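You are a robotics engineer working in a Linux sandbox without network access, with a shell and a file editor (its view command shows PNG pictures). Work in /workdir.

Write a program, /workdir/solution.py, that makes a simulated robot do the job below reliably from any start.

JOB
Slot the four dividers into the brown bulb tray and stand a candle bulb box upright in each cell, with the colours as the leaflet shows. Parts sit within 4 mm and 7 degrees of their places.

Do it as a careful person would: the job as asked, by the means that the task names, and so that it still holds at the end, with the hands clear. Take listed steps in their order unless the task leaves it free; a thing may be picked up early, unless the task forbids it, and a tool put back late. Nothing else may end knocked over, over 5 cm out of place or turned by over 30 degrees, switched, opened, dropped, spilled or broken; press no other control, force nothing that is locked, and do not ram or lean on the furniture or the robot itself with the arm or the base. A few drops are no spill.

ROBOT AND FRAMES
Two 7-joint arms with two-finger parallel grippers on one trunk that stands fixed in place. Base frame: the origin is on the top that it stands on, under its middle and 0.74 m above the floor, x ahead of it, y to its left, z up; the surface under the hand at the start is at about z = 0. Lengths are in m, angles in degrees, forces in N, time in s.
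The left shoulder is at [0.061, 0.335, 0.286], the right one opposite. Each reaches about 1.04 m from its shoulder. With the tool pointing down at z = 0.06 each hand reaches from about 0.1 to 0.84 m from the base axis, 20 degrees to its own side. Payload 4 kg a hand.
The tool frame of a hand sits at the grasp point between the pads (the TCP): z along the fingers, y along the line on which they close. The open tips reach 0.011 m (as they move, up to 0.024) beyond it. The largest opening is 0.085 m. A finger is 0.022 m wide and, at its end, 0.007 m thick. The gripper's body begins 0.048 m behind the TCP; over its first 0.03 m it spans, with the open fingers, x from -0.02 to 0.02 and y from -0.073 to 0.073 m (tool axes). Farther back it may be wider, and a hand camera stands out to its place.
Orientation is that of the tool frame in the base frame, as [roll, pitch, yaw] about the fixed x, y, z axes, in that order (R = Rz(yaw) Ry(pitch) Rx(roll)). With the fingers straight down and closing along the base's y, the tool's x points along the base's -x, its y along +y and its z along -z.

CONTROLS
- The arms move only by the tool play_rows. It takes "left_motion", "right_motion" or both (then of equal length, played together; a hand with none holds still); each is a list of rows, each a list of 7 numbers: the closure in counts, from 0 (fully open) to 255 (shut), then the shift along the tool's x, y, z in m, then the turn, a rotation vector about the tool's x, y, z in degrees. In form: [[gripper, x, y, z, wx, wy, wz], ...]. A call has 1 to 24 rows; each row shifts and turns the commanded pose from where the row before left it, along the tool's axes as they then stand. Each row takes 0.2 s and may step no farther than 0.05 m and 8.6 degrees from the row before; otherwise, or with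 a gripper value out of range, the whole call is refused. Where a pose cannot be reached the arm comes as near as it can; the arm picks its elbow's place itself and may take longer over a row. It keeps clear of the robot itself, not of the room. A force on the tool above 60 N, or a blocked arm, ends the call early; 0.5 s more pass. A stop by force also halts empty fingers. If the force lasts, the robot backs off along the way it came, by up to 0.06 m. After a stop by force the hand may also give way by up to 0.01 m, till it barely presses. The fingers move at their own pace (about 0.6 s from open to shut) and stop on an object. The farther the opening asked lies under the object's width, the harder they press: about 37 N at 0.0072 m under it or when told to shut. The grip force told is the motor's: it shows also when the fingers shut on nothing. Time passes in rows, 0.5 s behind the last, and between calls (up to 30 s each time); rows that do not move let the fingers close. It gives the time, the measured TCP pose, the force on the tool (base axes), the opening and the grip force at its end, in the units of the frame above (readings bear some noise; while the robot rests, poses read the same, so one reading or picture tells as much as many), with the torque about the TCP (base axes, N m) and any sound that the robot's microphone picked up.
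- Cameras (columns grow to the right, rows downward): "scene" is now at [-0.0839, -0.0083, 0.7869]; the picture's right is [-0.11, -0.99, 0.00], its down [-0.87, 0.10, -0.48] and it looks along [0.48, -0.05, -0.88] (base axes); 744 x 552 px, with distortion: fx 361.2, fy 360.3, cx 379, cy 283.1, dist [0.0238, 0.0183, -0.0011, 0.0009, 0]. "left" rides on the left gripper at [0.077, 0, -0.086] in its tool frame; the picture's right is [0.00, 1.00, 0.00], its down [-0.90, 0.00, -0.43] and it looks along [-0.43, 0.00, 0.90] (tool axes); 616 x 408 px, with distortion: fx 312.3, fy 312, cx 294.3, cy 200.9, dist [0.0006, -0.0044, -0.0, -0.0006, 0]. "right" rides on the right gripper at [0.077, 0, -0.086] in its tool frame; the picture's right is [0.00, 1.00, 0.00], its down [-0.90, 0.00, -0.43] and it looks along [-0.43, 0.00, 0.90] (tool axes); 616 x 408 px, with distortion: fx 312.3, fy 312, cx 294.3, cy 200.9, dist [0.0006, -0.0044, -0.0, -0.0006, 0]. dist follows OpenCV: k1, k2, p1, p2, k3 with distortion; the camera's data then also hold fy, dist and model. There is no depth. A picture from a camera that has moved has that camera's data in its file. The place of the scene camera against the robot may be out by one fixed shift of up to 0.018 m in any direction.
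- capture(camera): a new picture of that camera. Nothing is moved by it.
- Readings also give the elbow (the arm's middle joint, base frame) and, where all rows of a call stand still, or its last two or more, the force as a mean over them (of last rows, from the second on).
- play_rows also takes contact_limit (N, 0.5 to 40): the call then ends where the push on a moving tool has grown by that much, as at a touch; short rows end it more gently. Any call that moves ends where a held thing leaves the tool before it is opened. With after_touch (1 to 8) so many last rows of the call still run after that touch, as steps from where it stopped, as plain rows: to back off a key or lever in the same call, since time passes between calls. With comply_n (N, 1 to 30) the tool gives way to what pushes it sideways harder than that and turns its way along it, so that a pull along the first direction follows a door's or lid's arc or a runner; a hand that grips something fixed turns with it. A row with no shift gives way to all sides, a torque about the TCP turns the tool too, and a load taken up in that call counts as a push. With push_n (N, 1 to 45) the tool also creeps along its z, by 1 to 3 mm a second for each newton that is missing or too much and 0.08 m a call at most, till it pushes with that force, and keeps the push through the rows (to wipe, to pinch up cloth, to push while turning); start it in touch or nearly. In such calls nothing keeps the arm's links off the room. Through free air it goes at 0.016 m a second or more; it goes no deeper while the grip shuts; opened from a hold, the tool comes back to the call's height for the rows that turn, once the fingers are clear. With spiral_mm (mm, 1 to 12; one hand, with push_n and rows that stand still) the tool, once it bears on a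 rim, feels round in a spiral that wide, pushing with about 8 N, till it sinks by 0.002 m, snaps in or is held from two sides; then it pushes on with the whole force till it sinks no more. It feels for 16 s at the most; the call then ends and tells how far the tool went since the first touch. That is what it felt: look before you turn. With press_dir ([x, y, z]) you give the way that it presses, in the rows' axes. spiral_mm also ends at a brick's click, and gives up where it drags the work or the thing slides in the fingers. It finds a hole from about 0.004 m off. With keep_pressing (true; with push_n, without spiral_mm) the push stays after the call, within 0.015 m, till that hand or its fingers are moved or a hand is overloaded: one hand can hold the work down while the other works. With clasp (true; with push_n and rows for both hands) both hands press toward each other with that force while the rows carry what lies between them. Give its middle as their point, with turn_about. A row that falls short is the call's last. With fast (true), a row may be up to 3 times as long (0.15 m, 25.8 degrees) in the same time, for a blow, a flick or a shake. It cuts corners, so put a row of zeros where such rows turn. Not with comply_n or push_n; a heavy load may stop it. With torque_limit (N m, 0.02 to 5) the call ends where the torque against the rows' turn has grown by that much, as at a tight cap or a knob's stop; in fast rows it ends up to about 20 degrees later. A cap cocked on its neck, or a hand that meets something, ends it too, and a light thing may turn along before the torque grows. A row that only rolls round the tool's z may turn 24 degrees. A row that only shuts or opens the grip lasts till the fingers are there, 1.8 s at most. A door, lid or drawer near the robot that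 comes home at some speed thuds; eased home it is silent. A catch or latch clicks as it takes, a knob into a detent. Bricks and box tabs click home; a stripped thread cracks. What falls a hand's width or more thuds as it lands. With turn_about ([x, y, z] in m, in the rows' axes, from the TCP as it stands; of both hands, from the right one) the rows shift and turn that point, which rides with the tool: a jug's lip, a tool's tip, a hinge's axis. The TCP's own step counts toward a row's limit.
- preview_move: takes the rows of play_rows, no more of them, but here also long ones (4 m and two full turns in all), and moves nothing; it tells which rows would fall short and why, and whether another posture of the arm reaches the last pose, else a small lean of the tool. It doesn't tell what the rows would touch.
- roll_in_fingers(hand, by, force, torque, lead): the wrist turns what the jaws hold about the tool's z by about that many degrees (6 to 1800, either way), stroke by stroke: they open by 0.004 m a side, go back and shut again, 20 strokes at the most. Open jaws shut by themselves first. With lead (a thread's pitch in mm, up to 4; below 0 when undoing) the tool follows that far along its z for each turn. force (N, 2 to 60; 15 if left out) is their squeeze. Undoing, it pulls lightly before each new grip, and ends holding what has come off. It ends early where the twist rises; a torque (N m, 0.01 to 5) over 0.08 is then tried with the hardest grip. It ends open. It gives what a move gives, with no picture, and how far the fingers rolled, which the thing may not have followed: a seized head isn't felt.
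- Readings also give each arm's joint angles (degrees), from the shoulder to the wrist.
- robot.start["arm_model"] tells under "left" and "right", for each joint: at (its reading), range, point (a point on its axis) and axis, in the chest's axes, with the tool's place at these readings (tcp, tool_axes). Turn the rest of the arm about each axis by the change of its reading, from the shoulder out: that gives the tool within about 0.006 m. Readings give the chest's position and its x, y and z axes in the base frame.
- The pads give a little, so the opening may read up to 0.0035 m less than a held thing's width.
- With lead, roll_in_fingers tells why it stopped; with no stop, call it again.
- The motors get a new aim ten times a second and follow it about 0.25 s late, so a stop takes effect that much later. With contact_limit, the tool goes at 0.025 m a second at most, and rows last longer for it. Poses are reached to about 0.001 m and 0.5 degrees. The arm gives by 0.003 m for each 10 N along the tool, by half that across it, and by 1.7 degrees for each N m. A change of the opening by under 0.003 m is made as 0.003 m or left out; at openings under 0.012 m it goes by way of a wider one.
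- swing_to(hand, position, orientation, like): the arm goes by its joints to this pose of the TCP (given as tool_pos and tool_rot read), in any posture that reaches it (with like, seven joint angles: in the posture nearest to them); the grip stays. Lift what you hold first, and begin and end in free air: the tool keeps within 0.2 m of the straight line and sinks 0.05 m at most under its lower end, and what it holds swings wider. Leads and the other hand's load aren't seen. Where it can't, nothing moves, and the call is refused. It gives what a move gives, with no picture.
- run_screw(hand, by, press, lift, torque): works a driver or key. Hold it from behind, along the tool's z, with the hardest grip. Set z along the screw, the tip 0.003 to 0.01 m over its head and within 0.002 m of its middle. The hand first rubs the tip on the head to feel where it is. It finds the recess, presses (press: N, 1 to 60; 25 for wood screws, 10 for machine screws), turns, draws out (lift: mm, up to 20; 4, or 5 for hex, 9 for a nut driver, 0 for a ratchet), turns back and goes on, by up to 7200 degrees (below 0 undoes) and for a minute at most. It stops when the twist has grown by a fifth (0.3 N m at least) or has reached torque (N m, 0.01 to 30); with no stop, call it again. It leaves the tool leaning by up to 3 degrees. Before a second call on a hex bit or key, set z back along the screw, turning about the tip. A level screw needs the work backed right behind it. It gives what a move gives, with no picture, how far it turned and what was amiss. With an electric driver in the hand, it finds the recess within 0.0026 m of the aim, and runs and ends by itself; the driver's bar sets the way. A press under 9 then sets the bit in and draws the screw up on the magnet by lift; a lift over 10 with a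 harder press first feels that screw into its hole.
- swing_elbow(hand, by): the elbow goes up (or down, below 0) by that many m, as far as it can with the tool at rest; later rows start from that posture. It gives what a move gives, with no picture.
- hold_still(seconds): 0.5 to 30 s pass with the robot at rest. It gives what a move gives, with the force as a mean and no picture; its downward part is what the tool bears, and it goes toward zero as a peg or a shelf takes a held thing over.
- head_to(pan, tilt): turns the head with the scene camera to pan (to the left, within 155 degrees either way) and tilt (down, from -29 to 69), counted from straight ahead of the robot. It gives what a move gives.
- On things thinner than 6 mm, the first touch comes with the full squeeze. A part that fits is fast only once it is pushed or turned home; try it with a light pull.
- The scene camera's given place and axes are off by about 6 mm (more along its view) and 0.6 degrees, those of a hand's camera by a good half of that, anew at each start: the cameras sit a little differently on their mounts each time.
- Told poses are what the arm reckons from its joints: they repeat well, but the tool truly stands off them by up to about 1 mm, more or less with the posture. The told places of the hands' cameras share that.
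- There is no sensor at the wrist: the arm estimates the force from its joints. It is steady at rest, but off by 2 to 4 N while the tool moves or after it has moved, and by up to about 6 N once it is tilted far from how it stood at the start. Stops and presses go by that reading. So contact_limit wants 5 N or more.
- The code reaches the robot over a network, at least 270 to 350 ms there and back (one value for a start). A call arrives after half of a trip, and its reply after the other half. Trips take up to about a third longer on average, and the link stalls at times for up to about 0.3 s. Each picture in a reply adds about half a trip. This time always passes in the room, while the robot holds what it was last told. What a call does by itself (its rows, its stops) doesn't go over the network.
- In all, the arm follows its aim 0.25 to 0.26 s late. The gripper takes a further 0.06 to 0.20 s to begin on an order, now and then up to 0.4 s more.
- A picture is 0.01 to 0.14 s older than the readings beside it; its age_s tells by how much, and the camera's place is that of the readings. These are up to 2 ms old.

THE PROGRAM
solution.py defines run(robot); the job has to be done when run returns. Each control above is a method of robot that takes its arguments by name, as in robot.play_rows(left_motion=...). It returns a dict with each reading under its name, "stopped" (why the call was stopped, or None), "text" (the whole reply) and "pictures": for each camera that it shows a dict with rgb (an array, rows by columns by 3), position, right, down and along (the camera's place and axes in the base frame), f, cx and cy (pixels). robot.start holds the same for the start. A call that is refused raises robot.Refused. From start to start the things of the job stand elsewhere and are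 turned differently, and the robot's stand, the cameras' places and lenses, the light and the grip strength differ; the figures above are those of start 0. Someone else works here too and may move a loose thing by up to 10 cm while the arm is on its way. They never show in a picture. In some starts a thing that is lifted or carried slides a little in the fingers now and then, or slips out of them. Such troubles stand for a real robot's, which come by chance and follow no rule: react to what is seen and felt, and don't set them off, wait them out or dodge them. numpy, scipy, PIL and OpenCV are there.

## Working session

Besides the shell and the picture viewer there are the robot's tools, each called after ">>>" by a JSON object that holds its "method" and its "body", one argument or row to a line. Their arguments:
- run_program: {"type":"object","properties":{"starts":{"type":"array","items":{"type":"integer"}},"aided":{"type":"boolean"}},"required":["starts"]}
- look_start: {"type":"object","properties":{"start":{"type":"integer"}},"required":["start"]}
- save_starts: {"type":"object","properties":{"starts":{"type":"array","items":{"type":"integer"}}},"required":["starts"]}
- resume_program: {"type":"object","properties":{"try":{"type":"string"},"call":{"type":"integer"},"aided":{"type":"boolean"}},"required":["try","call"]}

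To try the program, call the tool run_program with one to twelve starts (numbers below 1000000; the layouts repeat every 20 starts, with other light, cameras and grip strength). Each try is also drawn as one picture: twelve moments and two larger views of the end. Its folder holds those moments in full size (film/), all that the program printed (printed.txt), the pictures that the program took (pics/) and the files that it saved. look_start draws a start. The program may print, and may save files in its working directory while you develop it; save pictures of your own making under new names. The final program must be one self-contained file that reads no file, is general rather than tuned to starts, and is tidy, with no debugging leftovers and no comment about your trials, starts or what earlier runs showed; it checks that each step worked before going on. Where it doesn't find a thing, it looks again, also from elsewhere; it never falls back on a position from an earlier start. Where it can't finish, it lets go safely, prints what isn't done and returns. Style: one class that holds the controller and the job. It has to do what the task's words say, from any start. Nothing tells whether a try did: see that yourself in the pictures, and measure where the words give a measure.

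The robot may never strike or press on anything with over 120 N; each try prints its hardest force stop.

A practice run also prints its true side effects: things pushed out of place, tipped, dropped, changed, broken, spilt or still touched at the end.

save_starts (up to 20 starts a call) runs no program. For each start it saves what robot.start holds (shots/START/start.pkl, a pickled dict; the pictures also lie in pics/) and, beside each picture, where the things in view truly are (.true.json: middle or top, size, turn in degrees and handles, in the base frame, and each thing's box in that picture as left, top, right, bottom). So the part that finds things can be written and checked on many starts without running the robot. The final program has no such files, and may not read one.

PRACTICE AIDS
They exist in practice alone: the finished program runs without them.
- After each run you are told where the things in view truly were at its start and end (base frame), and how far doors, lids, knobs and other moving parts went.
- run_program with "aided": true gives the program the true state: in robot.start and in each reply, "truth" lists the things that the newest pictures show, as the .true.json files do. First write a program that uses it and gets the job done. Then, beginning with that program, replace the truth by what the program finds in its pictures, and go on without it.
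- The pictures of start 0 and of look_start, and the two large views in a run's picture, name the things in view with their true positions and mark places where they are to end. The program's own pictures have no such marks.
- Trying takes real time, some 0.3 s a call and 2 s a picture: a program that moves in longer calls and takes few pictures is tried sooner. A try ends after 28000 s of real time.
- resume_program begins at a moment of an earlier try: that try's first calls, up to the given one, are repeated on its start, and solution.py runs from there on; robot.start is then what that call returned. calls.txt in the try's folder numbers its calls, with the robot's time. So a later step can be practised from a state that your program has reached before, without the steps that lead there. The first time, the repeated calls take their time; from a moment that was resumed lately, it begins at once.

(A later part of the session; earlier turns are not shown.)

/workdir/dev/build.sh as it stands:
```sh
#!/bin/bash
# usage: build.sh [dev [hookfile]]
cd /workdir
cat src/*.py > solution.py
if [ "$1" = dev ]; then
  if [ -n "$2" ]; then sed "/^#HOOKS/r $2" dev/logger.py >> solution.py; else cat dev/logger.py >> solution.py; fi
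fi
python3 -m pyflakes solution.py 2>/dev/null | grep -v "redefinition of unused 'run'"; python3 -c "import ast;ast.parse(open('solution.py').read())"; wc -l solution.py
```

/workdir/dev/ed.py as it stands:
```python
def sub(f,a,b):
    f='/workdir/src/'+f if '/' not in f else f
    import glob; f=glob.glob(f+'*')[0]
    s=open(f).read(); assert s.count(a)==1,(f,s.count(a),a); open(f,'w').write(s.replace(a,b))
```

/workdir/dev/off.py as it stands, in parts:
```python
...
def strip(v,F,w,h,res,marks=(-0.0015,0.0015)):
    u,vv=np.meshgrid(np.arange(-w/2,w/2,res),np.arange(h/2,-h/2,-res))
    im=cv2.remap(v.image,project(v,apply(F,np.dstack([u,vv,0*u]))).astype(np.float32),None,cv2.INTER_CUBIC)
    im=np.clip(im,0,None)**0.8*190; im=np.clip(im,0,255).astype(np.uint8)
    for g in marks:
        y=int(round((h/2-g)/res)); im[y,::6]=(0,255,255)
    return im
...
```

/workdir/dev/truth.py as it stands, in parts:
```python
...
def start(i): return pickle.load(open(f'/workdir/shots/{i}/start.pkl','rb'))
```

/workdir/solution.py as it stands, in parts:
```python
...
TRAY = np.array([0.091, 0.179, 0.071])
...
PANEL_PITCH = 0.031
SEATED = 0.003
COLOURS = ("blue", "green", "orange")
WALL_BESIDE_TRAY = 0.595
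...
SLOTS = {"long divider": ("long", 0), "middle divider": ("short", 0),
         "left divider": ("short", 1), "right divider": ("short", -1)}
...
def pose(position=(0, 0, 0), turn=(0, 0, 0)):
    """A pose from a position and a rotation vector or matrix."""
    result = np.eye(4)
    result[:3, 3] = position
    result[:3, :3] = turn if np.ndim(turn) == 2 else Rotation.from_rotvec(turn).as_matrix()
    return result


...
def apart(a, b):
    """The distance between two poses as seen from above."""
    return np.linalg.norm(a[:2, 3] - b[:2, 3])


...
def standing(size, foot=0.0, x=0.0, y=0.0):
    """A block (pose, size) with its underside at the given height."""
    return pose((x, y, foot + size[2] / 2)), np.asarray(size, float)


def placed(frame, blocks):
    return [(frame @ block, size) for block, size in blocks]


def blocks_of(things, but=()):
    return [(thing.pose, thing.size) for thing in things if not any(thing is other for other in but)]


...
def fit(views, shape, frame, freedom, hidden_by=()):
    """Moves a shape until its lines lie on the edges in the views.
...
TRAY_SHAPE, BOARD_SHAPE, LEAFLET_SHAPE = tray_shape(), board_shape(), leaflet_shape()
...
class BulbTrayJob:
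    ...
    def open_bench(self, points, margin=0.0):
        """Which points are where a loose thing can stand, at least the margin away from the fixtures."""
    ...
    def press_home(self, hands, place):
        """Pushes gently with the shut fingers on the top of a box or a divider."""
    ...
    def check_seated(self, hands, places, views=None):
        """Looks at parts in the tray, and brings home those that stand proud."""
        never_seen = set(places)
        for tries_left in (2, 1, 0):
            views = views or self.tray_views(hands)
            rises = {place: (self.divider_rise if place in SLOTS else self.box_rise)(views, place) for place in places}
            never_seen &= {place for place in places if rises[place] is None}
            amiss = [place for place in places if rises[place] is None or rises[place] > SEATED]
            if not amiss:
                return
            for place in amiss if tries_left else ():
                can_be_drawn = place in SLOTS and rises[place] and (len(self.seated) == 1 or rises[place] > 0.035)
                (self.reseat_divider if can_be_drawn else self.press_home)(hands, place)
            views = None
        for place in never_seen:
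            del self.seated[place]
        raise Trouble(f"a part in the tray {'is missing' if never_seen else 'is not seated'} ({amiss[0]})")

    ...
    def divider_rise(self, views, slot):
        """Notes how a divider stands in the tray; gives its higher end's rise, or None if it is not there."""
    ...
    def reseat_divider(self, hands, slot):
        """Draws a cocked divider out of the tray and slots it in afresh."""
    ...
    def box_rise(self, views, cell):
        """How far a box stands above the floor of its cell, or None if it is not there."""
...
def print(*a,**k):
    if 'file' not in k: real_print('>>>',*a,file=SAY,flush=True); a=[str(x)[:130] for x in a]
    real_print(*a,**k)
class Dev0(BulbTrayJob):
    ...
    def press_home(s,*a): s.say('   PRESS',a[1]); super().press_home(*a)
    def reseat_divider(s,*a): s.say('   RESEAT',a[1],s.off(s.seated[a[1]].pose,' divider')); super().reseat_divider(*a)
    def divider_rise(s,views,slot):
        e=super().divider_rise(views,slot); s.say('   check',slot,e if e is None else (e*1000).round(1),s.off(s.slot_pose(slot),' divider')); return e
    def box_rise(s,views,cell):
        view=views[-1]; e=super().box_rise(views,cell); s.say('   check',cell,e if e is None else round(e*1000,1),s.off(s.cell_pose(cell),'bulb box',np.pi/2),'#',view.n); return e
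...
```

```bash
cd /workdir; python3 - <<'E'
import glob,re
fs=sorted(glob.glob('/workdir/src/*.py'))
for i,f in enumerate(fs):
    s=open(f).read().strip('\n')+'\n'
    if i: s=('\n' if s.startswith('    ') else '\n\n')+s
    open(f,'w').write(s)
E
dev/build.sh; awk 'length>118{print FILENAME":"FNR": "length": "$0}' src/*.py; python3 -m pycodestyle --max-line-length=120 solution.py 2>&1 | head; python3 - <<'E'
import re,ast
s=open('/workdir/solution.py').read(); t=ast.parse(s)
names=[n.name for n in ast.walk(t) if isinstance(n,ast.FunctionDef)]+[x.id for n in t.body if isinstance(n,ast.Assign) for y in n.targets for x in ast.walk(y) if isinstance(x,ast.Name)]
print('unused',[n for n in names if len(re.findall(r'\b%s\b'%n,s))<2])
print([m.start() for m in re.finditer(r'\n\n\n\n',s)], re.findall(r'#.*',s))
E
```

```text
1776 solution.py
src/03_shapes.py:112: 121:             found = fit(views, shape, start @ pose(turn=(0, turn, 0)), (0.004, 0.005, 0.004, 0.1, 0.05, 0.05), hidden_by)
src/45_find.py:6: 121:         return ([*placed(self.leaflet, LEAFLET_SHAPE.blocks), *placed(self.tray, [standing(TRAY)] * ("tray" not in but))]
src/45_find.py:179: 120:                   if self.open_bench(place) or min(apart(pose(place), self.rack), apart(pose(place), self.tray)) < 0.16]
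src/50_handle.py:180: 119:             rises = {place: (self.divider_rise if place in SLOTS else self.box_rise)(views, place) for place in places}
python3.13: No module named pycodestyle
unused ['run', '__init__']
[] ["# The parts. The tray's frame lies on the bench under its middle, y along its length.", '# The slopes and heights at which a fallen divider rests: on the bench, the rack, a neighbour or the tray.', "# The middle and the half size, in the tray's frame, of the part of the bench on which things are set down.", '# Cells are (row, column): the back row is 0, and columns count from the right.', '# The robot.', '# The fingers stop just above the long divider, so a short one drops the rest of the way.', '# Raised where a step did not work out; the job then looks again and retries.', '# ---------------------------------------------------------------------- pictures', '# ---------------------------------------------------------------------- shapes', '# ---------------------------------------------------------------------- fitting edges', '# ---------------------------------------------------------------------- finding things in one view', '# ------------------------------------------------------------------ arm model', '# ------------------------------------------------------------------ clearance', '# ------------------------------------------------------------------ moving', '# ------------------------------------------------------------------ looking', '# ------------------------------------------------------------------ finding the things', '# ------------------------------------------------------------------ picking up and setting down', '# ------------------------------------------------------------------ checking what is in the tray', '# ------------------------------------------------------------------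 the dividers', '# ------------------------------------------------------------------ a fallen divider', '# Only upright fingers get at an edge that lies on the bench.', '# ------------------------------------------------------------------ the boxes', '# ------------------------------------------------------------------ the job']
```

```bash
cd /workdir; python3 - <<'E'
exec(open('/workdir/dev/ed.py').read())
sub('03','''            found = fit(views, shape, start @ pose(turn=(0, turn, 0)), (0.004, 0.005, 0.004, 0.1, 0.05, 0.05), hidden_by)
''','''            found = fit(views, shape, start @ pose(turn=(0, turn, 0)), (0.004, 0.005, 0.004, 0.1, 0.05, 0.05),
                        hidden_by)
''')
sub('45','''        return ([*placed(self.leaflet, LEAFLET_SHAPE.blocks), *placed(self.tray, [standing(TRAY)] * ("tray" not in but))]
                + blocks_of([*self.boxes, *self.dividers, *self.seated.values()], but))
''','''        blocks = placed(self.leaflet, LEAFLET_SHAPE.blocks)
        if "tray" not in but:
            blocks += placed(self.tray, [standing(TRAY)])
        return blocks + blocks_of([*self.boxes, *self.dividers, *self.seated.values()], but)
''')
sub('45','''                  if self.open_bench(place) or min(apart(pose(place), self.rack), apart(pose(place), self.tray)) < 0.16]
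''','''                  if self.open_bench(place) or any(apart(pose(place), near) < 0.16 for near in (self.rack, self.tray))]
''')
sub('50','''            rises = {place: (self.divider_rise if place in SLOTS else self.box_rise)(views, place) for place in places}
''','''            rises = {place: self.divider_rise(views, place) if place in SLOTS else self.box_rise(views, place)
                     for place in places}
''')
sub('50','''                can_be_drawn = place in SLOTS and rises[place] and (len(self.seated) == 1 or rises[place] > 0.035)
                (self.reseat_divider if can_be_drawn else self.press_home)(hands, place)
''','''                # The fingers get at a divider that is alone in the tray or stands high above the others.
                if place in SLOTS and rises[place] and (len(self.seated) == 1 or rises[place] > 0.035):
                    self.reseat_divider(hands, place)
                else:
                    self.press_home(hands, place)
''')
sub('00','SEATED = 0.003\n','# How far above its place a part may stand and count as seated.\nSEATED = 0.003\n')
E
dev/build.sh; awk 'length>120' solution.py; rm -rf src_v4; cp -r src src_v4; cp solution.py v/clean2.py
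cat > dev/verify.py <<'E'
"""usage: verify.py < pasted reply"""
E
```

```text
1784 solution.py
```

>>> {"method": "run_program", "body": {
  "starts": [110,111,112,113,114,115,116,117,118,119]
}}

```text
start 110: the program ran to its end; ended at 646 s after 288 calls; force stops 0; side effects: none; picture: runs/030_start110/film.png
truly, at the start (base frame, m): long divider middle [0.318, 0.326, 0.039], turned -108.0 degrees; short divider middle [0.204, 0.363, 0.039], turned -108.0 degrees; short divider middle [0.242, 0.351, 0.039], turned -108.0 degrees; short divider middle [0.28, 0.339, 0.039], turned -108.0 degrees; green candle bulb box middle [0.389, -0.259, 0.05], turned -29.0 degrees; blue candle bulb box middle [0.085, -0.079, 0.05], turned 89.0 degrees; blue candle bulb box middle [0.122, 0.02, 0.05], turned 14.0 degrees; orange candle bulb box middle [0.401, -0.109, 0.05], turned -140.0 degrees; orange candle bulb box middle [0.241, -0.256, 0.05], turned -3.0 degrees; blue candle bulb box middle [0.455, -0.255, 0.05], turned 102.0 degrees; blue candle bulb box middle [0.319, -0.189, 0.05], turned 67.0 degrees; green candle bulb box middle [0.218, -0.001, 0.05], turned -94.0 degrees; brown bulb tray middle [0.34, 0.095, 0.04], turned -90.0 degrees; bulb tray leaflet middle [0.561, 0.155, 0.133], turned -91.0 degrees; grip shell middle [0.465, 0.574, 0.009], turned 0.0 degrees; black thumb nut middle [0.357, 0.581, 0.008], turned -90.0 degrees
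truly, at the end (base frame, m): long divider middle [0.339, 0.096, 0.042], turned -90.0 degrees; short divider middle [0.339, 0.051, 0.042], turned -180.0 degrees; short divider middle [0.339, 0.14, 0.042], turned 180.0 degrees; short divider middle [0.339, 0.096, 0.042], turned 179.0 degrees; green candle bulb box middle [0.361, 0.161, 0.063], turned 0.0 degrees; blue candle bulb box middle [0.317, 0.073, 0.063], turned 91.0 degrees; blue candle bulb box middle [0.318, 0.117, 0.063], turned 0.0 degrees; orange candle bulb box middle [0.36, 0.03, 0.063], turned -90.0 degrees; orange candle bulb box middle [0.318, 0.16, 0.063], turned 0.0 degrees; blue candle bulb box middle [0.36, 0.116, 0.063], turned 179.0 degrees; blue candle bulb box middle [0.36, 0.073, 0.063], turned 0.0 degrees; green candle bulb box middle [0.318, 0.029, 0.063], turned -90.0 degrees; divider rack middle [0.262, 0.345, 0.013], turned -108.0 degrees; blue tape roll middle [0.262, 0.585, 0.024], turned -90.0 degrees; black thumb nut middle [0.357, 0.581, 0.008], turned -90.0 degrees; bulb tray leaflet middle [0.561, 0.155, 0.133], turned -91.0 degrees
Done: the dividers and the boxes are in the tray.

start 111: the program ran to its end; ended at 631 s after 281 calls; force stops 0; side effects: none; picture: runs/030_start111/film.png
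truly, at the start (base frame, m): long divider middle [0.341, 0.297, 0.039], turned -74.0 degrees; short divider middle [0.226, 0.263, 0.039], turned -74.0 degrees; short divider middle [0.264, 0.274, 0.039], turned -74.0 degrees; short divider middle [0.303, 0.286, 0.039], turned -74.0 degrees; green candle bulb box middle [0.41, -0.188, 0.05], turned -84.0 degrees; blue candle bulb box middle [0.486, -0.283, 0.05], turned -172.0 degrees; blue candle bulb box middle [0.309, -0.293, 0.05], turned 178.0 degrees; orange candle bulb box middle [0.102, -0.249, 0.05], turned 16.0 degrees; orange candle bulb box middle [0.178, 0.052, 0.05], turned 133.0 degrees; blue candle bulb box middle [0.304, -0.38, 0.05], turned 26.0 degrees; blue candle bulb box middle [0.184, -0.073, 0.05], turned -6.0 degrees; green candle bulb box middle [0.246, -0.483, 0.05], turned 7.0 degrees; bulb tray leaflet middle [0.566, -0.02, 0.133], turned -85.0 degrees; brown bulb tray middle [0.34, -0.005, 0.04], turned -90.0 degrees; divider rack middle [0.283, 0.28, 0.013], turned -74.0 degrees; grip shell middle [0.465, 0.474, 0.009], turned 0.0 degrees
truly, at the end (base frame, m): long divider middle [0.339, -0.005, 0.042], turned -90.0 degrees; short divider middle [0.339, -0.049, 0.042], turned 0.0 degrees; short divider middle [0.339, 0.039, 0.042], turned 0.0 degrees; short divider middle [0.339, -0.005, 0.042], turned -180.0 degrees; green candle bulb box middle [0.361, 0.061, 0.063], turned -90.0 degrees; blue candle bulb box middle [0.318, -0.027, 0.063], turned -89.0 degrees; blue candle bulb box middle [0.361, 0.017, 0.063], turned -180.0 degrees; orange candle bulb box middle [0.319, 0.06, 0.063], turned 0.0 degrees; orange candle bulb box middle [0.36, -0.071, 0.063], turned 90.0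 degrees; blue candle bulb box middle [0.317, 0.016, 0.063], turned 90.0 degrees; blue candle bulb box middle [0.36, -0.028, 0.063], turned -90.0 degrees; green candle bulb box middle [0.318, -0.071, 0.063], turned -179.0 degrees; blue tape roll middle [0.262, 0.485, 0.024], turned -90.0 degrees; divider rack middle [0.284, 0.28, 0.013], turned -74.0 degrees; black thumb nut middle [0.357, 0.481, 0.008], turned -90.0 degrees; grip shell middle [0.465, 0.474, 0.009], turned 0.0 degrees
Done: the dividers and the boxes are in the tray.

start 112: the program ran to its end; ended at 775 s after 340 calls; force stops 0; side effects: none; picture: runs/030_start112/film.png
truly, at the start (base frame, m): long divider middle [0.288, 0.235, 0.039], turned -127.0 degrees; short divider middle [0.191, 0.307, 0.039], turned -127.0 degrees; short divider middle [0.223, 0.283, 0.039], turned -127.0 degrees; short divider middle [0.256, 0.259, 0.039], turned -127.0 degrees; green candle bulb box middle [-0.03, -0.27, 0.05], turned -173.0 degrees; blue candle bulb box middle [0.236, -0.221, 0.05], turned 10.0 degrees; blue candle bulb box middle [0.252, -0.14, 0.05], turned -144.0 degrees; orange candle bulb box middle [0.359, -0.07, 0.05], turned -160.0 degrees; orange candle bulb box middle [0.154, -0.222, 0.05], turned 115.0 degrees; blue candle bulb box middle [0.354, -0.23, 0.05], turned 38.0 degrees; blue candle bulb box middle [0.179, -0.128, 0.05], turned 27.0 degrees; green candle bulb box middle [0.224, -0.349, 0.05], turned -61.0 degrees; bulb tray leaflet middle [0.511, 0.082, 0.133], turned -92.0 degrees; brown bulb tray middle [0.24, 0.045, 0.04], turned -90.0 degrees; divider rack middle [0.239, 0.271, 0.013], turned -127.0 degrees
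truly, at the end (base frame, m): long divider middle [0.239, 0.045, 0.042], turned -90.0 degrees; short divider middle [0.239, 0.001, 0.042], turned 180.0 degrees; short divider middle [0.24, 0.088, 0.042], turned 180.0 degrees; short divider middle [0.24, 0.045, 0.042], turned -180.0 degrees; green candle bulb box middle [0.218, -0.021, 0.063], turned 90.0 degrees; blue candle bulb box middle [0.218, 0.023, 0.063], turned 90.0 degrees; blue candle bulb box middle [0.26, 0.066, 0.063], turned -91.0 degrees; orange candle bulb box middle [0.26, -0.02, 0.063], turned 180.0 degrees; orange candle bulb box middle [0.218, 0.112, 0.063], turned -180.0 degrees; blue candle bulb box middle [0.26, 0.023, 0.063], turned 90.0 degrees; blue candle bulb box middle [0.218, 0.066, 0.063], turned 90.0 degrees; green candle bulb box middle [0.261, 0.111, 0.063], turned 0.0 degrees; divider rack middle [0.24, 0.271, 0.013], turned -127.0 degrees; grip shell middle [0.365, 0.524, 0.009], turned 0.0 degrees; black thumb nut middle [0.257, 0.531, 0.008], turned -90.0 degrees; black thumb nut middle [0.257, 0.598, 0.008], turned -90.0 degrees
Done: the dividers and the boxes are in the tray.

start 113: the program ran to its end; ended at 792 s after 346 calls; force stops 0; side effects: none; picture: runs/030_start113/film.png
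truly, at the start (base frame, m): long divider middle [0.286, 0.082, 0.039], turned -81.0 degrees; short divider middle [0.168, 0.063, 0.039], turned -81.0 degrees; short divider middle [0.208, 0.069, 0.039], turned -81.0 degrees; short divider middle [0.247, 0.076, 0.039], turned -81.0 degrees; green candle bulb box middle [0.266, -0.591, 0.05], turned 61.0 degrees; blue candle bulb box middle [0.316, -0.399, 0.05], turned -175.0 degrees; orange candle bulb box middle [0.165, -0.39, 0.05], turned -81.0 degrees; orange candle bulb box middle [0.327, -0.51, 0.05], turned -114.0 degrees; blue candle bulb box middle [0.427, -0.392, 0.05], turned 45.0 degrees; blue candle bulb box middle [0.166, -0.3, 0.05], turned -70.0 degrees; green candle bulb box middle [0.235, -0.211, 0.05], turned -106.0 degrees; bulb tray leaflet middle [0.602, -0.21, 0.133], turned -91.0 degrees; brown bulb tray middle [0.34, -0.205, 0.04], turned -90.0 degrees; divider rack middle [0.227, 0.072, 0.013], turned -81.0 degrees
truly, at the end (base frame, m): long divider middle [0.34, -0.205, 0.042], turned -90.0 degrees; short divider middle [0.339, -0.249, 0.042], turned 180.0 degrees; short divider middle [0.34, -0.162, 0.042], turned 0.0 degrees; short divider middle [0.34, -0.205, 0.042], turned 0.0 degrees; green candle bulb box middle [0.361, -0.139, 0.063], turned 180.0 degrees; blue candle bulb box middle [0.318, -0.183, 0.063], turned 0.0 degrees; blue candle bulb box middle [0.361, -0.183, 0.063], turned 180.0 degrees; orange candle bulb box middle [0.318, -0.139, 0.063], turned 0.0 degrees; orange candle bulb box middle [0.36, -0.271, 0.063], turned -90.0 degrees; blue candle bulb box middle [0.36, -0.228, 0.063], turned 90.0 degrees; blue candle bulb box middle [0.318, -0.227, 0.063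], turned -180.0 degrees; green candle bulb box middle [0.319, -0.272, 0.063], turned -90.0 degrees; brown bulb tray middle [0.339, -0.205, 0.04], turned -90.0 degrees; black thumb nut middle [0.357, 0.348, 0.008], turned -90.0 degrees; brake nut middle [0.355, 0.415, 0.008], turned -90.0 degrees; blue tape roll middle [0.262, 0.285, 0.024], turned -90.0 degrees
Done: the dividers and the boxes are in the tray.

start 114: the program ran to its end; ended at 676 s after 307 calls; force stops 0; side effects: none; picture: runs/030_start114/film.png
truly, at the start (base frame, m): long divider middle [0.3, 0.242, 0.039], turned -82.0 degrees; short divider middle [0.181, 0.226, 0.039], turned -82.0 degrees; short divider middle [0.221, 0.231, 0.039], turned -82.0 degrees; short divider middle [0.261, 0.237, 0.039], turned -82.0 degrees; green candle bulb box middle [0.267, -0.281, 0.05], turned 156.0 degrees; blue candle bulb box middle [0.428, -0.205, 0.05], turned -110.0 degrees; blue candle bulb box middle [0.17, 0.095, 0.05], turned -30.0 degrees; orange candle bulb box middle [0.164, -0.115, 0.05], turned 156.0 degrees; orange candle bulb box middle [0.205, -0.39, 0.05], turned 124.0 degrees; blue candle bulb box middle [0.213, -0.193, 0.05], turned 10.0 degrees; blue candle bulb box middle [0.591, -0.319, 0.05], turned -1.0 degrees; green candle bulb box middle [0.462, -0.072, 0.05], turned 172.0 degrees; brown bulb tray middle [0.34, -0.005, 0.04], turned -90.0 degrees; grip shell middle [0.465, 0.474, 0.009], turned 0.0 degrees; bulb tray leaflet middle [0.622, -0.016, 0.133], turned -91.0 degrees; black thumb nut middle [0.357, 0.481, 0.008], turned -90.0 degrees
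truly, at the end (base frame, m): long divider middle [0.34, -0.005, 0.042], turned -90.0 degrees; short divider middle [0.339, -0.049, 0.042], turned 179.0 degrees; short divider middle [0.339, 0.038, 0.042], turned 0.0 degrees; short divider middle [0.339, -0.005, 0.042], turned 180.0 degrees; green candle bulb box middle [0.319, -0.071, 0.063], turned -179.0 degrees; blue candle bulb box middle [0.36, -0.026, 0.063], turned -90.0 degrees; blue candle bulb box middle [0.36, 0.017, 0.063], turned -90.0 degrees; orange candle bulb box middle [0.36, -0.071, 0.063], turned 90.0 degrees; orange candle bulb box middle [0.317, 0.061, 0.063], turned 178.0 degrees; blue candle bulb box middle [0.319, -0.026, 0.063], turned 0.0 degrees; blue candle bulb box middle [0.318, 0.016, 0.063], turned 90.0 degrees; green candle bulb box middle [0.361, 0.06, 0.063], turned -90.0 degrees; blue tape roll middle [0.262, 0.485, 0.024], turned -90.0 degrees; black thumb nut middle [0.357, 0.481, 0.008], turned -90.0 degrees; divider rack middle [0.241, 0.234, 0.013], turned -82.0 degrees; grip shell middle [0.465, 0.474, 0.009], turned 0.0 degrees
Done: the dividers and the boxes are in the tray.

start 115: the program ran to its end; ended at 654 s after 295 calls; force stops 0; side effects: none; picture: runs/030_start115/film.png
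truly, at the start (base frame, m): long divider middle [0.494, 0.216, 0.039], turned -79.0 degrees; short divider middle [0.377, 0.192, 0.039], turned -79.0 degrees; short divider middle [0.416, 0.2, 0.039], turned -79.0 degrees; short divider middle [0.455, 0.208, 0.039], turned -79.0 degrees; green candle bulb box middle [0.304, -0.236, 0.05], turned 137.0 degrees; blue candle bulb box middle [0.326, -0.485, 0.05], turned -46.0 degrees; blue candle bulb box middle [0.361, -0.306, 0.05], turned -140.0 degrees; orange candle bulb box middle [0.221, 0.008, 0.05], turned 35.0 degrees; orange candle bulb box middle [0.151, -0.257, 0.05], turned 119.0 degrees; blue candle bulb box middle [0.412, -0.4, 0.05], turned -105.0 degrees; blue candle bulb box middle [0.382, -0.235, 0.05], turned -13.0 degrees; green candle bulb box middle [0.194, -0.362, 0.05], turned -27.0 degrees; divider rack middle [0.435, 0.204, 0.013], turned -79.0 degrees; brown bulb tray middle [0.34, -0.055, 0.04], turned -90.0 degrees; bulb tray leaflet middle [0.603, -0.118, 0.133], turned -87.0 degrees; grip shell middle [0.465, 0.424, 0.009], turned 0.0 degrees
truly, at the end (base frame, m): long divider middle [0.34, -0.056, 0.042], turned -90.0 degrees; short divider middle [0.339, -0.1, 0.042], turned 179.0 degrees; short divider middle [0.34, -0.012, 0.042], turned 180.0 degrees; short divider middle [0.34, -0.056, 0.042], turned 179.0 degrees; green candle bulb box middle [0.361, 0.01, 0.063], turned 90.0 degrees; blue candle bulb box middle [0.36, -0.034, 0.063], turned -1.0 degrees; blue candle bulb box middle [0.318, -0.076, 0.063], turned -91.0 degrees; orange candle bulb box middle [0.36, -0.122, 0.063], turned 0.0 degrees; orange candle bulb box middle [0.318, 0.011, 0.063], turned 89.0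 degrees; blue candle bulb box middle [0.36, -0.079, 0.063], turned 0.0 degrees; blue candle bulb box middle [0.318, -0.034, 0.063], turned 90.0 degrees; green candle bulb box middle [0.319, -0.122, 0.063], turned 0.0 degrees; blue tape roll middle [0.262, 0.435, 0.024], turned -90.0 degrees; black thumb nut middle [0.357, 0.431, 0.008], turned -90.0 degrees; black thumb nut middle [0.357, 0.498, 0.008], turned -90.0 degrees; grip shell middle [0.465, 0.424, 0.009], turned 0.0 degrees
Done: the dividers and the boxes are in the tray.

start 116: the program ran to its end; ended at 656 s after 291 calls; force stops 0; side effects: none; picture: runs/030_start116/film.png
truly, at the start (base frame, m): long divider middle [0.349, 0.294, 0.039], turned -62.0 degrees; short divider middle [0.243, 0.237, 0.039], turned -62.0 degrees; short divider middle [0.279, 0.256, 0.039], turned -62.0 degrees; short divider middle [0.314, 0.275, 0.039], turned -62.0 degrees; green candle bulb box middle [0.337, -0.183, 0.05], turned 93.0 degrees; blue candle bulb box middle [0.249, 0.143, 0.05], turned -32.0 degrees; blue candle bulb box middle [0.207, 0.001, 0.05], turned -118.0 degrees; orange candle bulb box middle [0.353, -0.296, 0.05], turned -11.0 degrees; orange candle bulb box middle [0.461, -0.283, 0.05], turned 105.0 degrees; blue candle bulb box middle [0.471, -0.411, 0.05], turned -120.0 degrees; blue candle bulb box middle [0.242, -0.402, 0.05], turned 7.0 degrees; green candle bulb box middle [0.133, -0.227, 0.05], turned -101.0 degrees; bulb tray leaflet middle [0.562, 0.01, 0.133], turned -86.0 degrees; divider rack middle [0.296, 0.265, 0.013], turned -62.0 degrees; brown bulb tray middle [0.34, -0.005, 0.04], turned -90.0 degrees; grip shell middle [0.465, 0.474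, 0.009], turned 0.0 degrees
truly, at the end (base frame, m): long divider middle [0.34, -0.004, 0.042], turned -90.0 degrees; short divider middle [0.34, -0.049, 0.042], turned 0.0 degrees; short divider middle [0.339, 0.039, 0.042], turned -180.0 degrees; short divider middle [0.34, -0.005, 0.042], turned -180.0 degrees; green candle bulb box middle [0.36, 0.061, 0.063], turned 90.0 degrees; blue candle bulb box middle [0.361, -0.025, 0.063], turned -90.0 degrees; blue candle bulb box middle [0.361, 0.017, 0.063], turned 180.0 degrees; orange candle bulb box middle [0.318, 0.06, 0.063], turned 0.0 degrees; orange candle bulb box middle [0.361, -0.07, 0.063], turned -180.0 degrees; blue candle bulb box middle [0.319, 0.017, 0.063], turned -90.0 degrees; blue candle bulb box middle [0.319, -0.027, 0.063], turned 0.0 degrees; green candle bulb box middle [0.319, -0.071, 0.063], turned -180.0 degrees; blue tape roll middle [0.262, 0.485, 0.024], turned -90.0 degrees; black thumb nut middle [0.357, 0.481, 0.008], turned -90.0 degrees; divider rack middle [0.296, 0.265, 0.013], turned -62.0 degrees; grip shell middle [0.465, 0.474, 0.009], turned 0.0 degrees
Done: the dividers and the boxes are in the tray.

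start 117: the program ran to its end; ended at 702 s after 321 calls; force stops 0; side effects: none; picture: runs/030_start117/film.png
truly, at the start (base frame, m): long divider middle [0.42, 0.186, 0.039], turned -76.0 degrees; short divider middle [0.304, 0.157, 0.039], turned -76.0 degrees; short divider middle [0.343, 0.166, 0.039], turned -76.0 degrees; short divider middle [0.381, 0.176, 0.039], turned -76.0 degrees; green candle bulb box middle [0.376, -0.473, 0.05], turned -136.0 degrees; blue candle bulb box middle [0.139, -0.391, 0.05], turned 21.0 degrees; blue candle bulb box middle [0.269, -0.279, 0.05], turned 99.0 degrees; orange candle bulb box middle [0.367, -0.266, 0.05], turned -17.0 degrees; orange candle bulb box middle [0.128, -0.158, 0.05], turned -166.0 degrees; blue candle bulb box middle [0.591, -0.351, 0.05], turned 19.0 degrees; blue candle bulb box middle [0.455, -0.074, 0.05], turned -104.0 degrees; green candle bulb box middle [0.421, -0.396, 0.05], turned 178.0 degrees; bulb tray leaflet middle [0.602, -0.087, 0.133], turned -91.0 degrees; divider rack middle [0.362, 0.171, 0.013], turned -76.0 degrees; brown bulb tray middle [0.34, -0.105, 0.04], turned -90.0 degrees
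truly, at the end (base frame, m): long divider middle [0.339, -0.105, 0.042], turned -90.0 degrees; short divider middle [0.339, -0.105, 0.042], turned -180.0 degrees; short divider middle [0.339, -0.149, 0.042], turned -180.0 degrees; short divider middle [0.339, -0.062, 0.042], turned -180.0 degrees; green candle bulb box middle [0.318, -0.171, 0.063], turned 0.0 degrees; blue candle bulb box middle [0.318, -0.127, 0.063], turned 90.0 degrees; blue candle bulb box middle [0.36, -0.084, 0.063], turned -180.0 degrees; orange candle bulb box middle [0.36, -0.171, 0.063], turned 0.0 degrees; orange candle bulb box middle [0.319, -0.039, 0.063], turned -180.0 degrees; blue candle bulb box middle [0.318, -0.083, 0.063], turned 90.0 degrees; blue candle bulb box middle [0.36, -0.127, 0.063], turned -180.0 degrees; green candle bulb box middle [0.36, -0.041, 0.063], turned 180.0 degrees; blue tape roll middle [0.262, 0.385, 0.024], turned -90.0 degrees; black thumb nut middle [0.357, 0.381, 0.008], turned -90.0 degrees; black thumb nut middle [0.357, 0.448, 0.008], turned -90.0 degrees; tape hub middle [0.258, 0.505, 0.02], turned -90.0 degrees
Done: the dividers and the boxes are in the tray.

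start 118: the program ran to its end; ended at 727 s after 324 calls; force stops 0; side effects: none; picture: runs/030_start118/film.png
truly, at the start (base frame, m): long divider middle [0.353, 0.243, 0.039], turned -118.0 degrees; short divider middle [0.247, 0.299, 0.039], turned -118.0 degrees; short divider middle [0.283, 0.28, 0.039], turned -118.0 degrees; short divider middle [0.318, 0.261, 0.039], turned -118.0 degrees; green candle bulb box middle [0.582, -0.18, 0.05], turned 92.0 degrees; blue candle bulb box middle [0.174, -0.309, 0.05], turned -68.0 degrees; blue candle bulb box middle [0.396, -0.231, 0.05], turned -92.0 degrees; orange candle bulb box middle [0.397, -0.329, 0.05], turned 11.0 degrees; orange candle bulb box middle [0.175, -0.43, 0.05], turned -3.0 degrees; blue candle bulb box middle [0.3, -0.161, 0.05], turned 53.0 degrees; blue candle bulb box middle [0.181, -0.03, 0.05], turned 165.0 degrees; green candle bulb box middle [0.385, -0.456, 0.05], turned 177.0 degrees; bulb tray leaflet middle [0.556, 0.088, 0.133], turned -94.0 degrees; brown bulb tray middle [0.34, -0.005, 0.04], turned -90.0 degrees; divider rack middle [0.3, 0.271, 0.013], turned -118.0 degrees; grip shell middle [0.465, 0.474, 0.009], turned 0.0 degrees
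truly, at the end (base frame, m): long divider middle [0.339, -0.005, 0.042], turned -90.0 degrees; short divider middle [0.339, -0.049, 0.042], turned -180.0 degrees; short divider middle [0.339, 0.039, 0.042], turned 180.0 degrees; short divider middle [0.339, -0.004, 0.042], turned -180.0 degrees; green candle bulb box middle [0.318, -0.07, 0.063], turned -180.0 degrees; blue candle bulb box middle [0.318, -0.027, 0.063], turned 0.0 degrees; blue candle bulb box middle [0.36, -0.026, 0.063], turned 0.0 degrees; orange candle bulb box middle [0.36, -0.07, 0.063], turned 91.0 degrees; orange candle bulb box middle [0.319, 0.061, 0.063], turned 0.0 degrees; blue candle bulb box middle [0.318, 0.017, 0.063], turned 0.0 degrees; blue candle bulb box middle [0.361, 0.017, 0.063], turned -180.0 degrees; green candle bulb box middle [0.36, 0.061, 0.063], turned -90.0 degrees; blue tape roll middle [0.262, 0.485, 0.024], turned -90.0 degrees; divider rack middle [0.3, 0.271, 0.013], turned -118.0 degrees; black thumb nut middle [0.357, 0.481, 0.008], turned -90.0 degrees; grip shell middle [0.465, 0.474, 0.009], turned 0.0 degrees
Done: the dividers and the boxes are in the tray.

start 119: the program ran to its end; ended at 719 s after 318 calls; force stops 0; side effects: none; picture: runs/030_start119/film.png
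truly, at the start (base frame, m): long divider middle [0.296, 0.215, 0.039], turned -83.0 degrees; short divider middle [0.177, 0.2, 0.039], turned -83.0 degrees; short divider middle [0.216, 0.205, 0.039], turned -83.0 degrees; short divider middle [0.256, 0.21, 0.039], turned -83.0 degrees; green candle bulb box middle [0.556, -0.363, 0.05], turned 93.0 degrees; blue candle bulb box middle [0.063, -0.184, 0.05], turned 159.0 degrees; blue candle bulb box middle [0.231, 0.071, 0.05], turned 32.0 degrees; orange candle bulb box middle [0.369, -0.214, 0.05], turned 176.0 degrees; orange candle bulb box middle [0.479, -0.301, 0.05], turned -141.0 degrees; blue candle bulb box middle [0.455, -0.081, 0.05], turned 161.0 degrees; blue candle bulb box middle [0.217, -0.097, 0.05], turned -73.0 degrees; green candle bulb box middle [0.226, -0.214, 0.05], turned 10.0 degrees; bulb tray leaflet middle [0.607, 0.012, 0.133], turned -90.0 degrees; brown bulb tray middle [0.34, -0.005, 0.04], turned -90.0 degrees; divider rack middle [0.236, 0.208, 0.013], turned -83.0 degrees; blue tape roll middle [0.262, 0.485, 0.024], turned -90.0 degrees
truly, at the end (base frame, m): long divider middle [0.339, -0.005, 0.042], turned -90.0 degrees; short divider middle [0.339, -0.049, 0.042], turned 0.0 degrees; short divider middle [0.339, 0.038, 0.042], turned 0.0 degrees; short divider middle [0.339, -0.005, 0.042], turned -180.0 degrees; green candle bulb box middle [0.36, 0.061, 0.063], turned 90.0 degrees; blue candle bulb box middle [0.319, -0.026, 0.063], turned 180.0 degrees; blue candle bulb box middle [0.318, 0.016, 0.063], turned 0.0 degrees; orange candle bulb box middle [0.36, -0.072, 0.063], turned -180.0 degrees; orange candle bulb box middle [0.318, 0.06, 0.063], turned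 -90.0 degrees; blue candle bulb box middle [0.36, 0.017, 0.063], turned 90.0 degrees; blue candle bulb box middle [0.36, -0.027, 0.063], turned -90.0 degrees; green candle bulb box middle [0.318, -0.072, 0.063], turned 0.0 degrees; blue tape roll middle [0.262, 0.485, 0.024], turned -90.0 degrees; black thumb nut middle [0.357, 0.481, 0.008], turned -90.0 degrees; grip shell middle [0.465, 0.474, 0.009], turned 0.0 degrees; black thumb nut middle [0.357, 0.548, 0.008], turned -90.0 degrees
Trying again: no long divider can be taken
Done: the dividers and the boxes are in the tray.
```

```bash
cd /workdir; ls; cmp solution.py v/clean2.py && echo same; wc -l solution.py; cat runs/030_start119/printed.txt; ls runs/030_start119 runs/030_start119/pics | head -80
```

```text
dev
pics
runs
shots
solution.py
src
src_v1
src_v2
src_v3
src_v4
start0
v
same
1784 solution.py
Trying again: no long divider can be taken
Done: the dividers and the boxes are in the tray.
runs/030_start119:
calls.txt
film
film.png
pics
printed.txt
solution.py

runs/030_start119/pics:
000_left.json
000_left.png
000_right.json
000_right.png
000_scene.json
000_scene.png
010_scene.json
010_scene.png
013_right.json
013_right.png
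016_right.json
016_right.png
019_right.json
019_right.png
022_right.json
022_right.png
025_right.json
025_right.png
027_right.json
027_right.png
030_right.json
030_right.png
037_left.json
037_left.png
039_left.json
039_left.png
045_left.json
045_left.png
047_left.json
047_left.png
050_left.json
050_left.png
052_left.json
052_left.png
055_left.json
055_left.png
059_scene.json
059_scene.png
061_left.json
061_left.png
064_left.json
064_left.png
068_scene.json
068_scene.png
070_left.json
070_left.png
073_left.json
073_left.png
079_scene.json
079_scene.png
081_scene.json
081_scene.png
083_left.json
083_left.png
085_left.json
085_left.png
088_left.json
088_left.png
090_left.json
090_left.png
093_left.json
093_left.png
095_left.json
095_left.png
101_left.json
101_left.png
108_left.json
108_left.png
111_left.json
111_left.png
114_left.json
```

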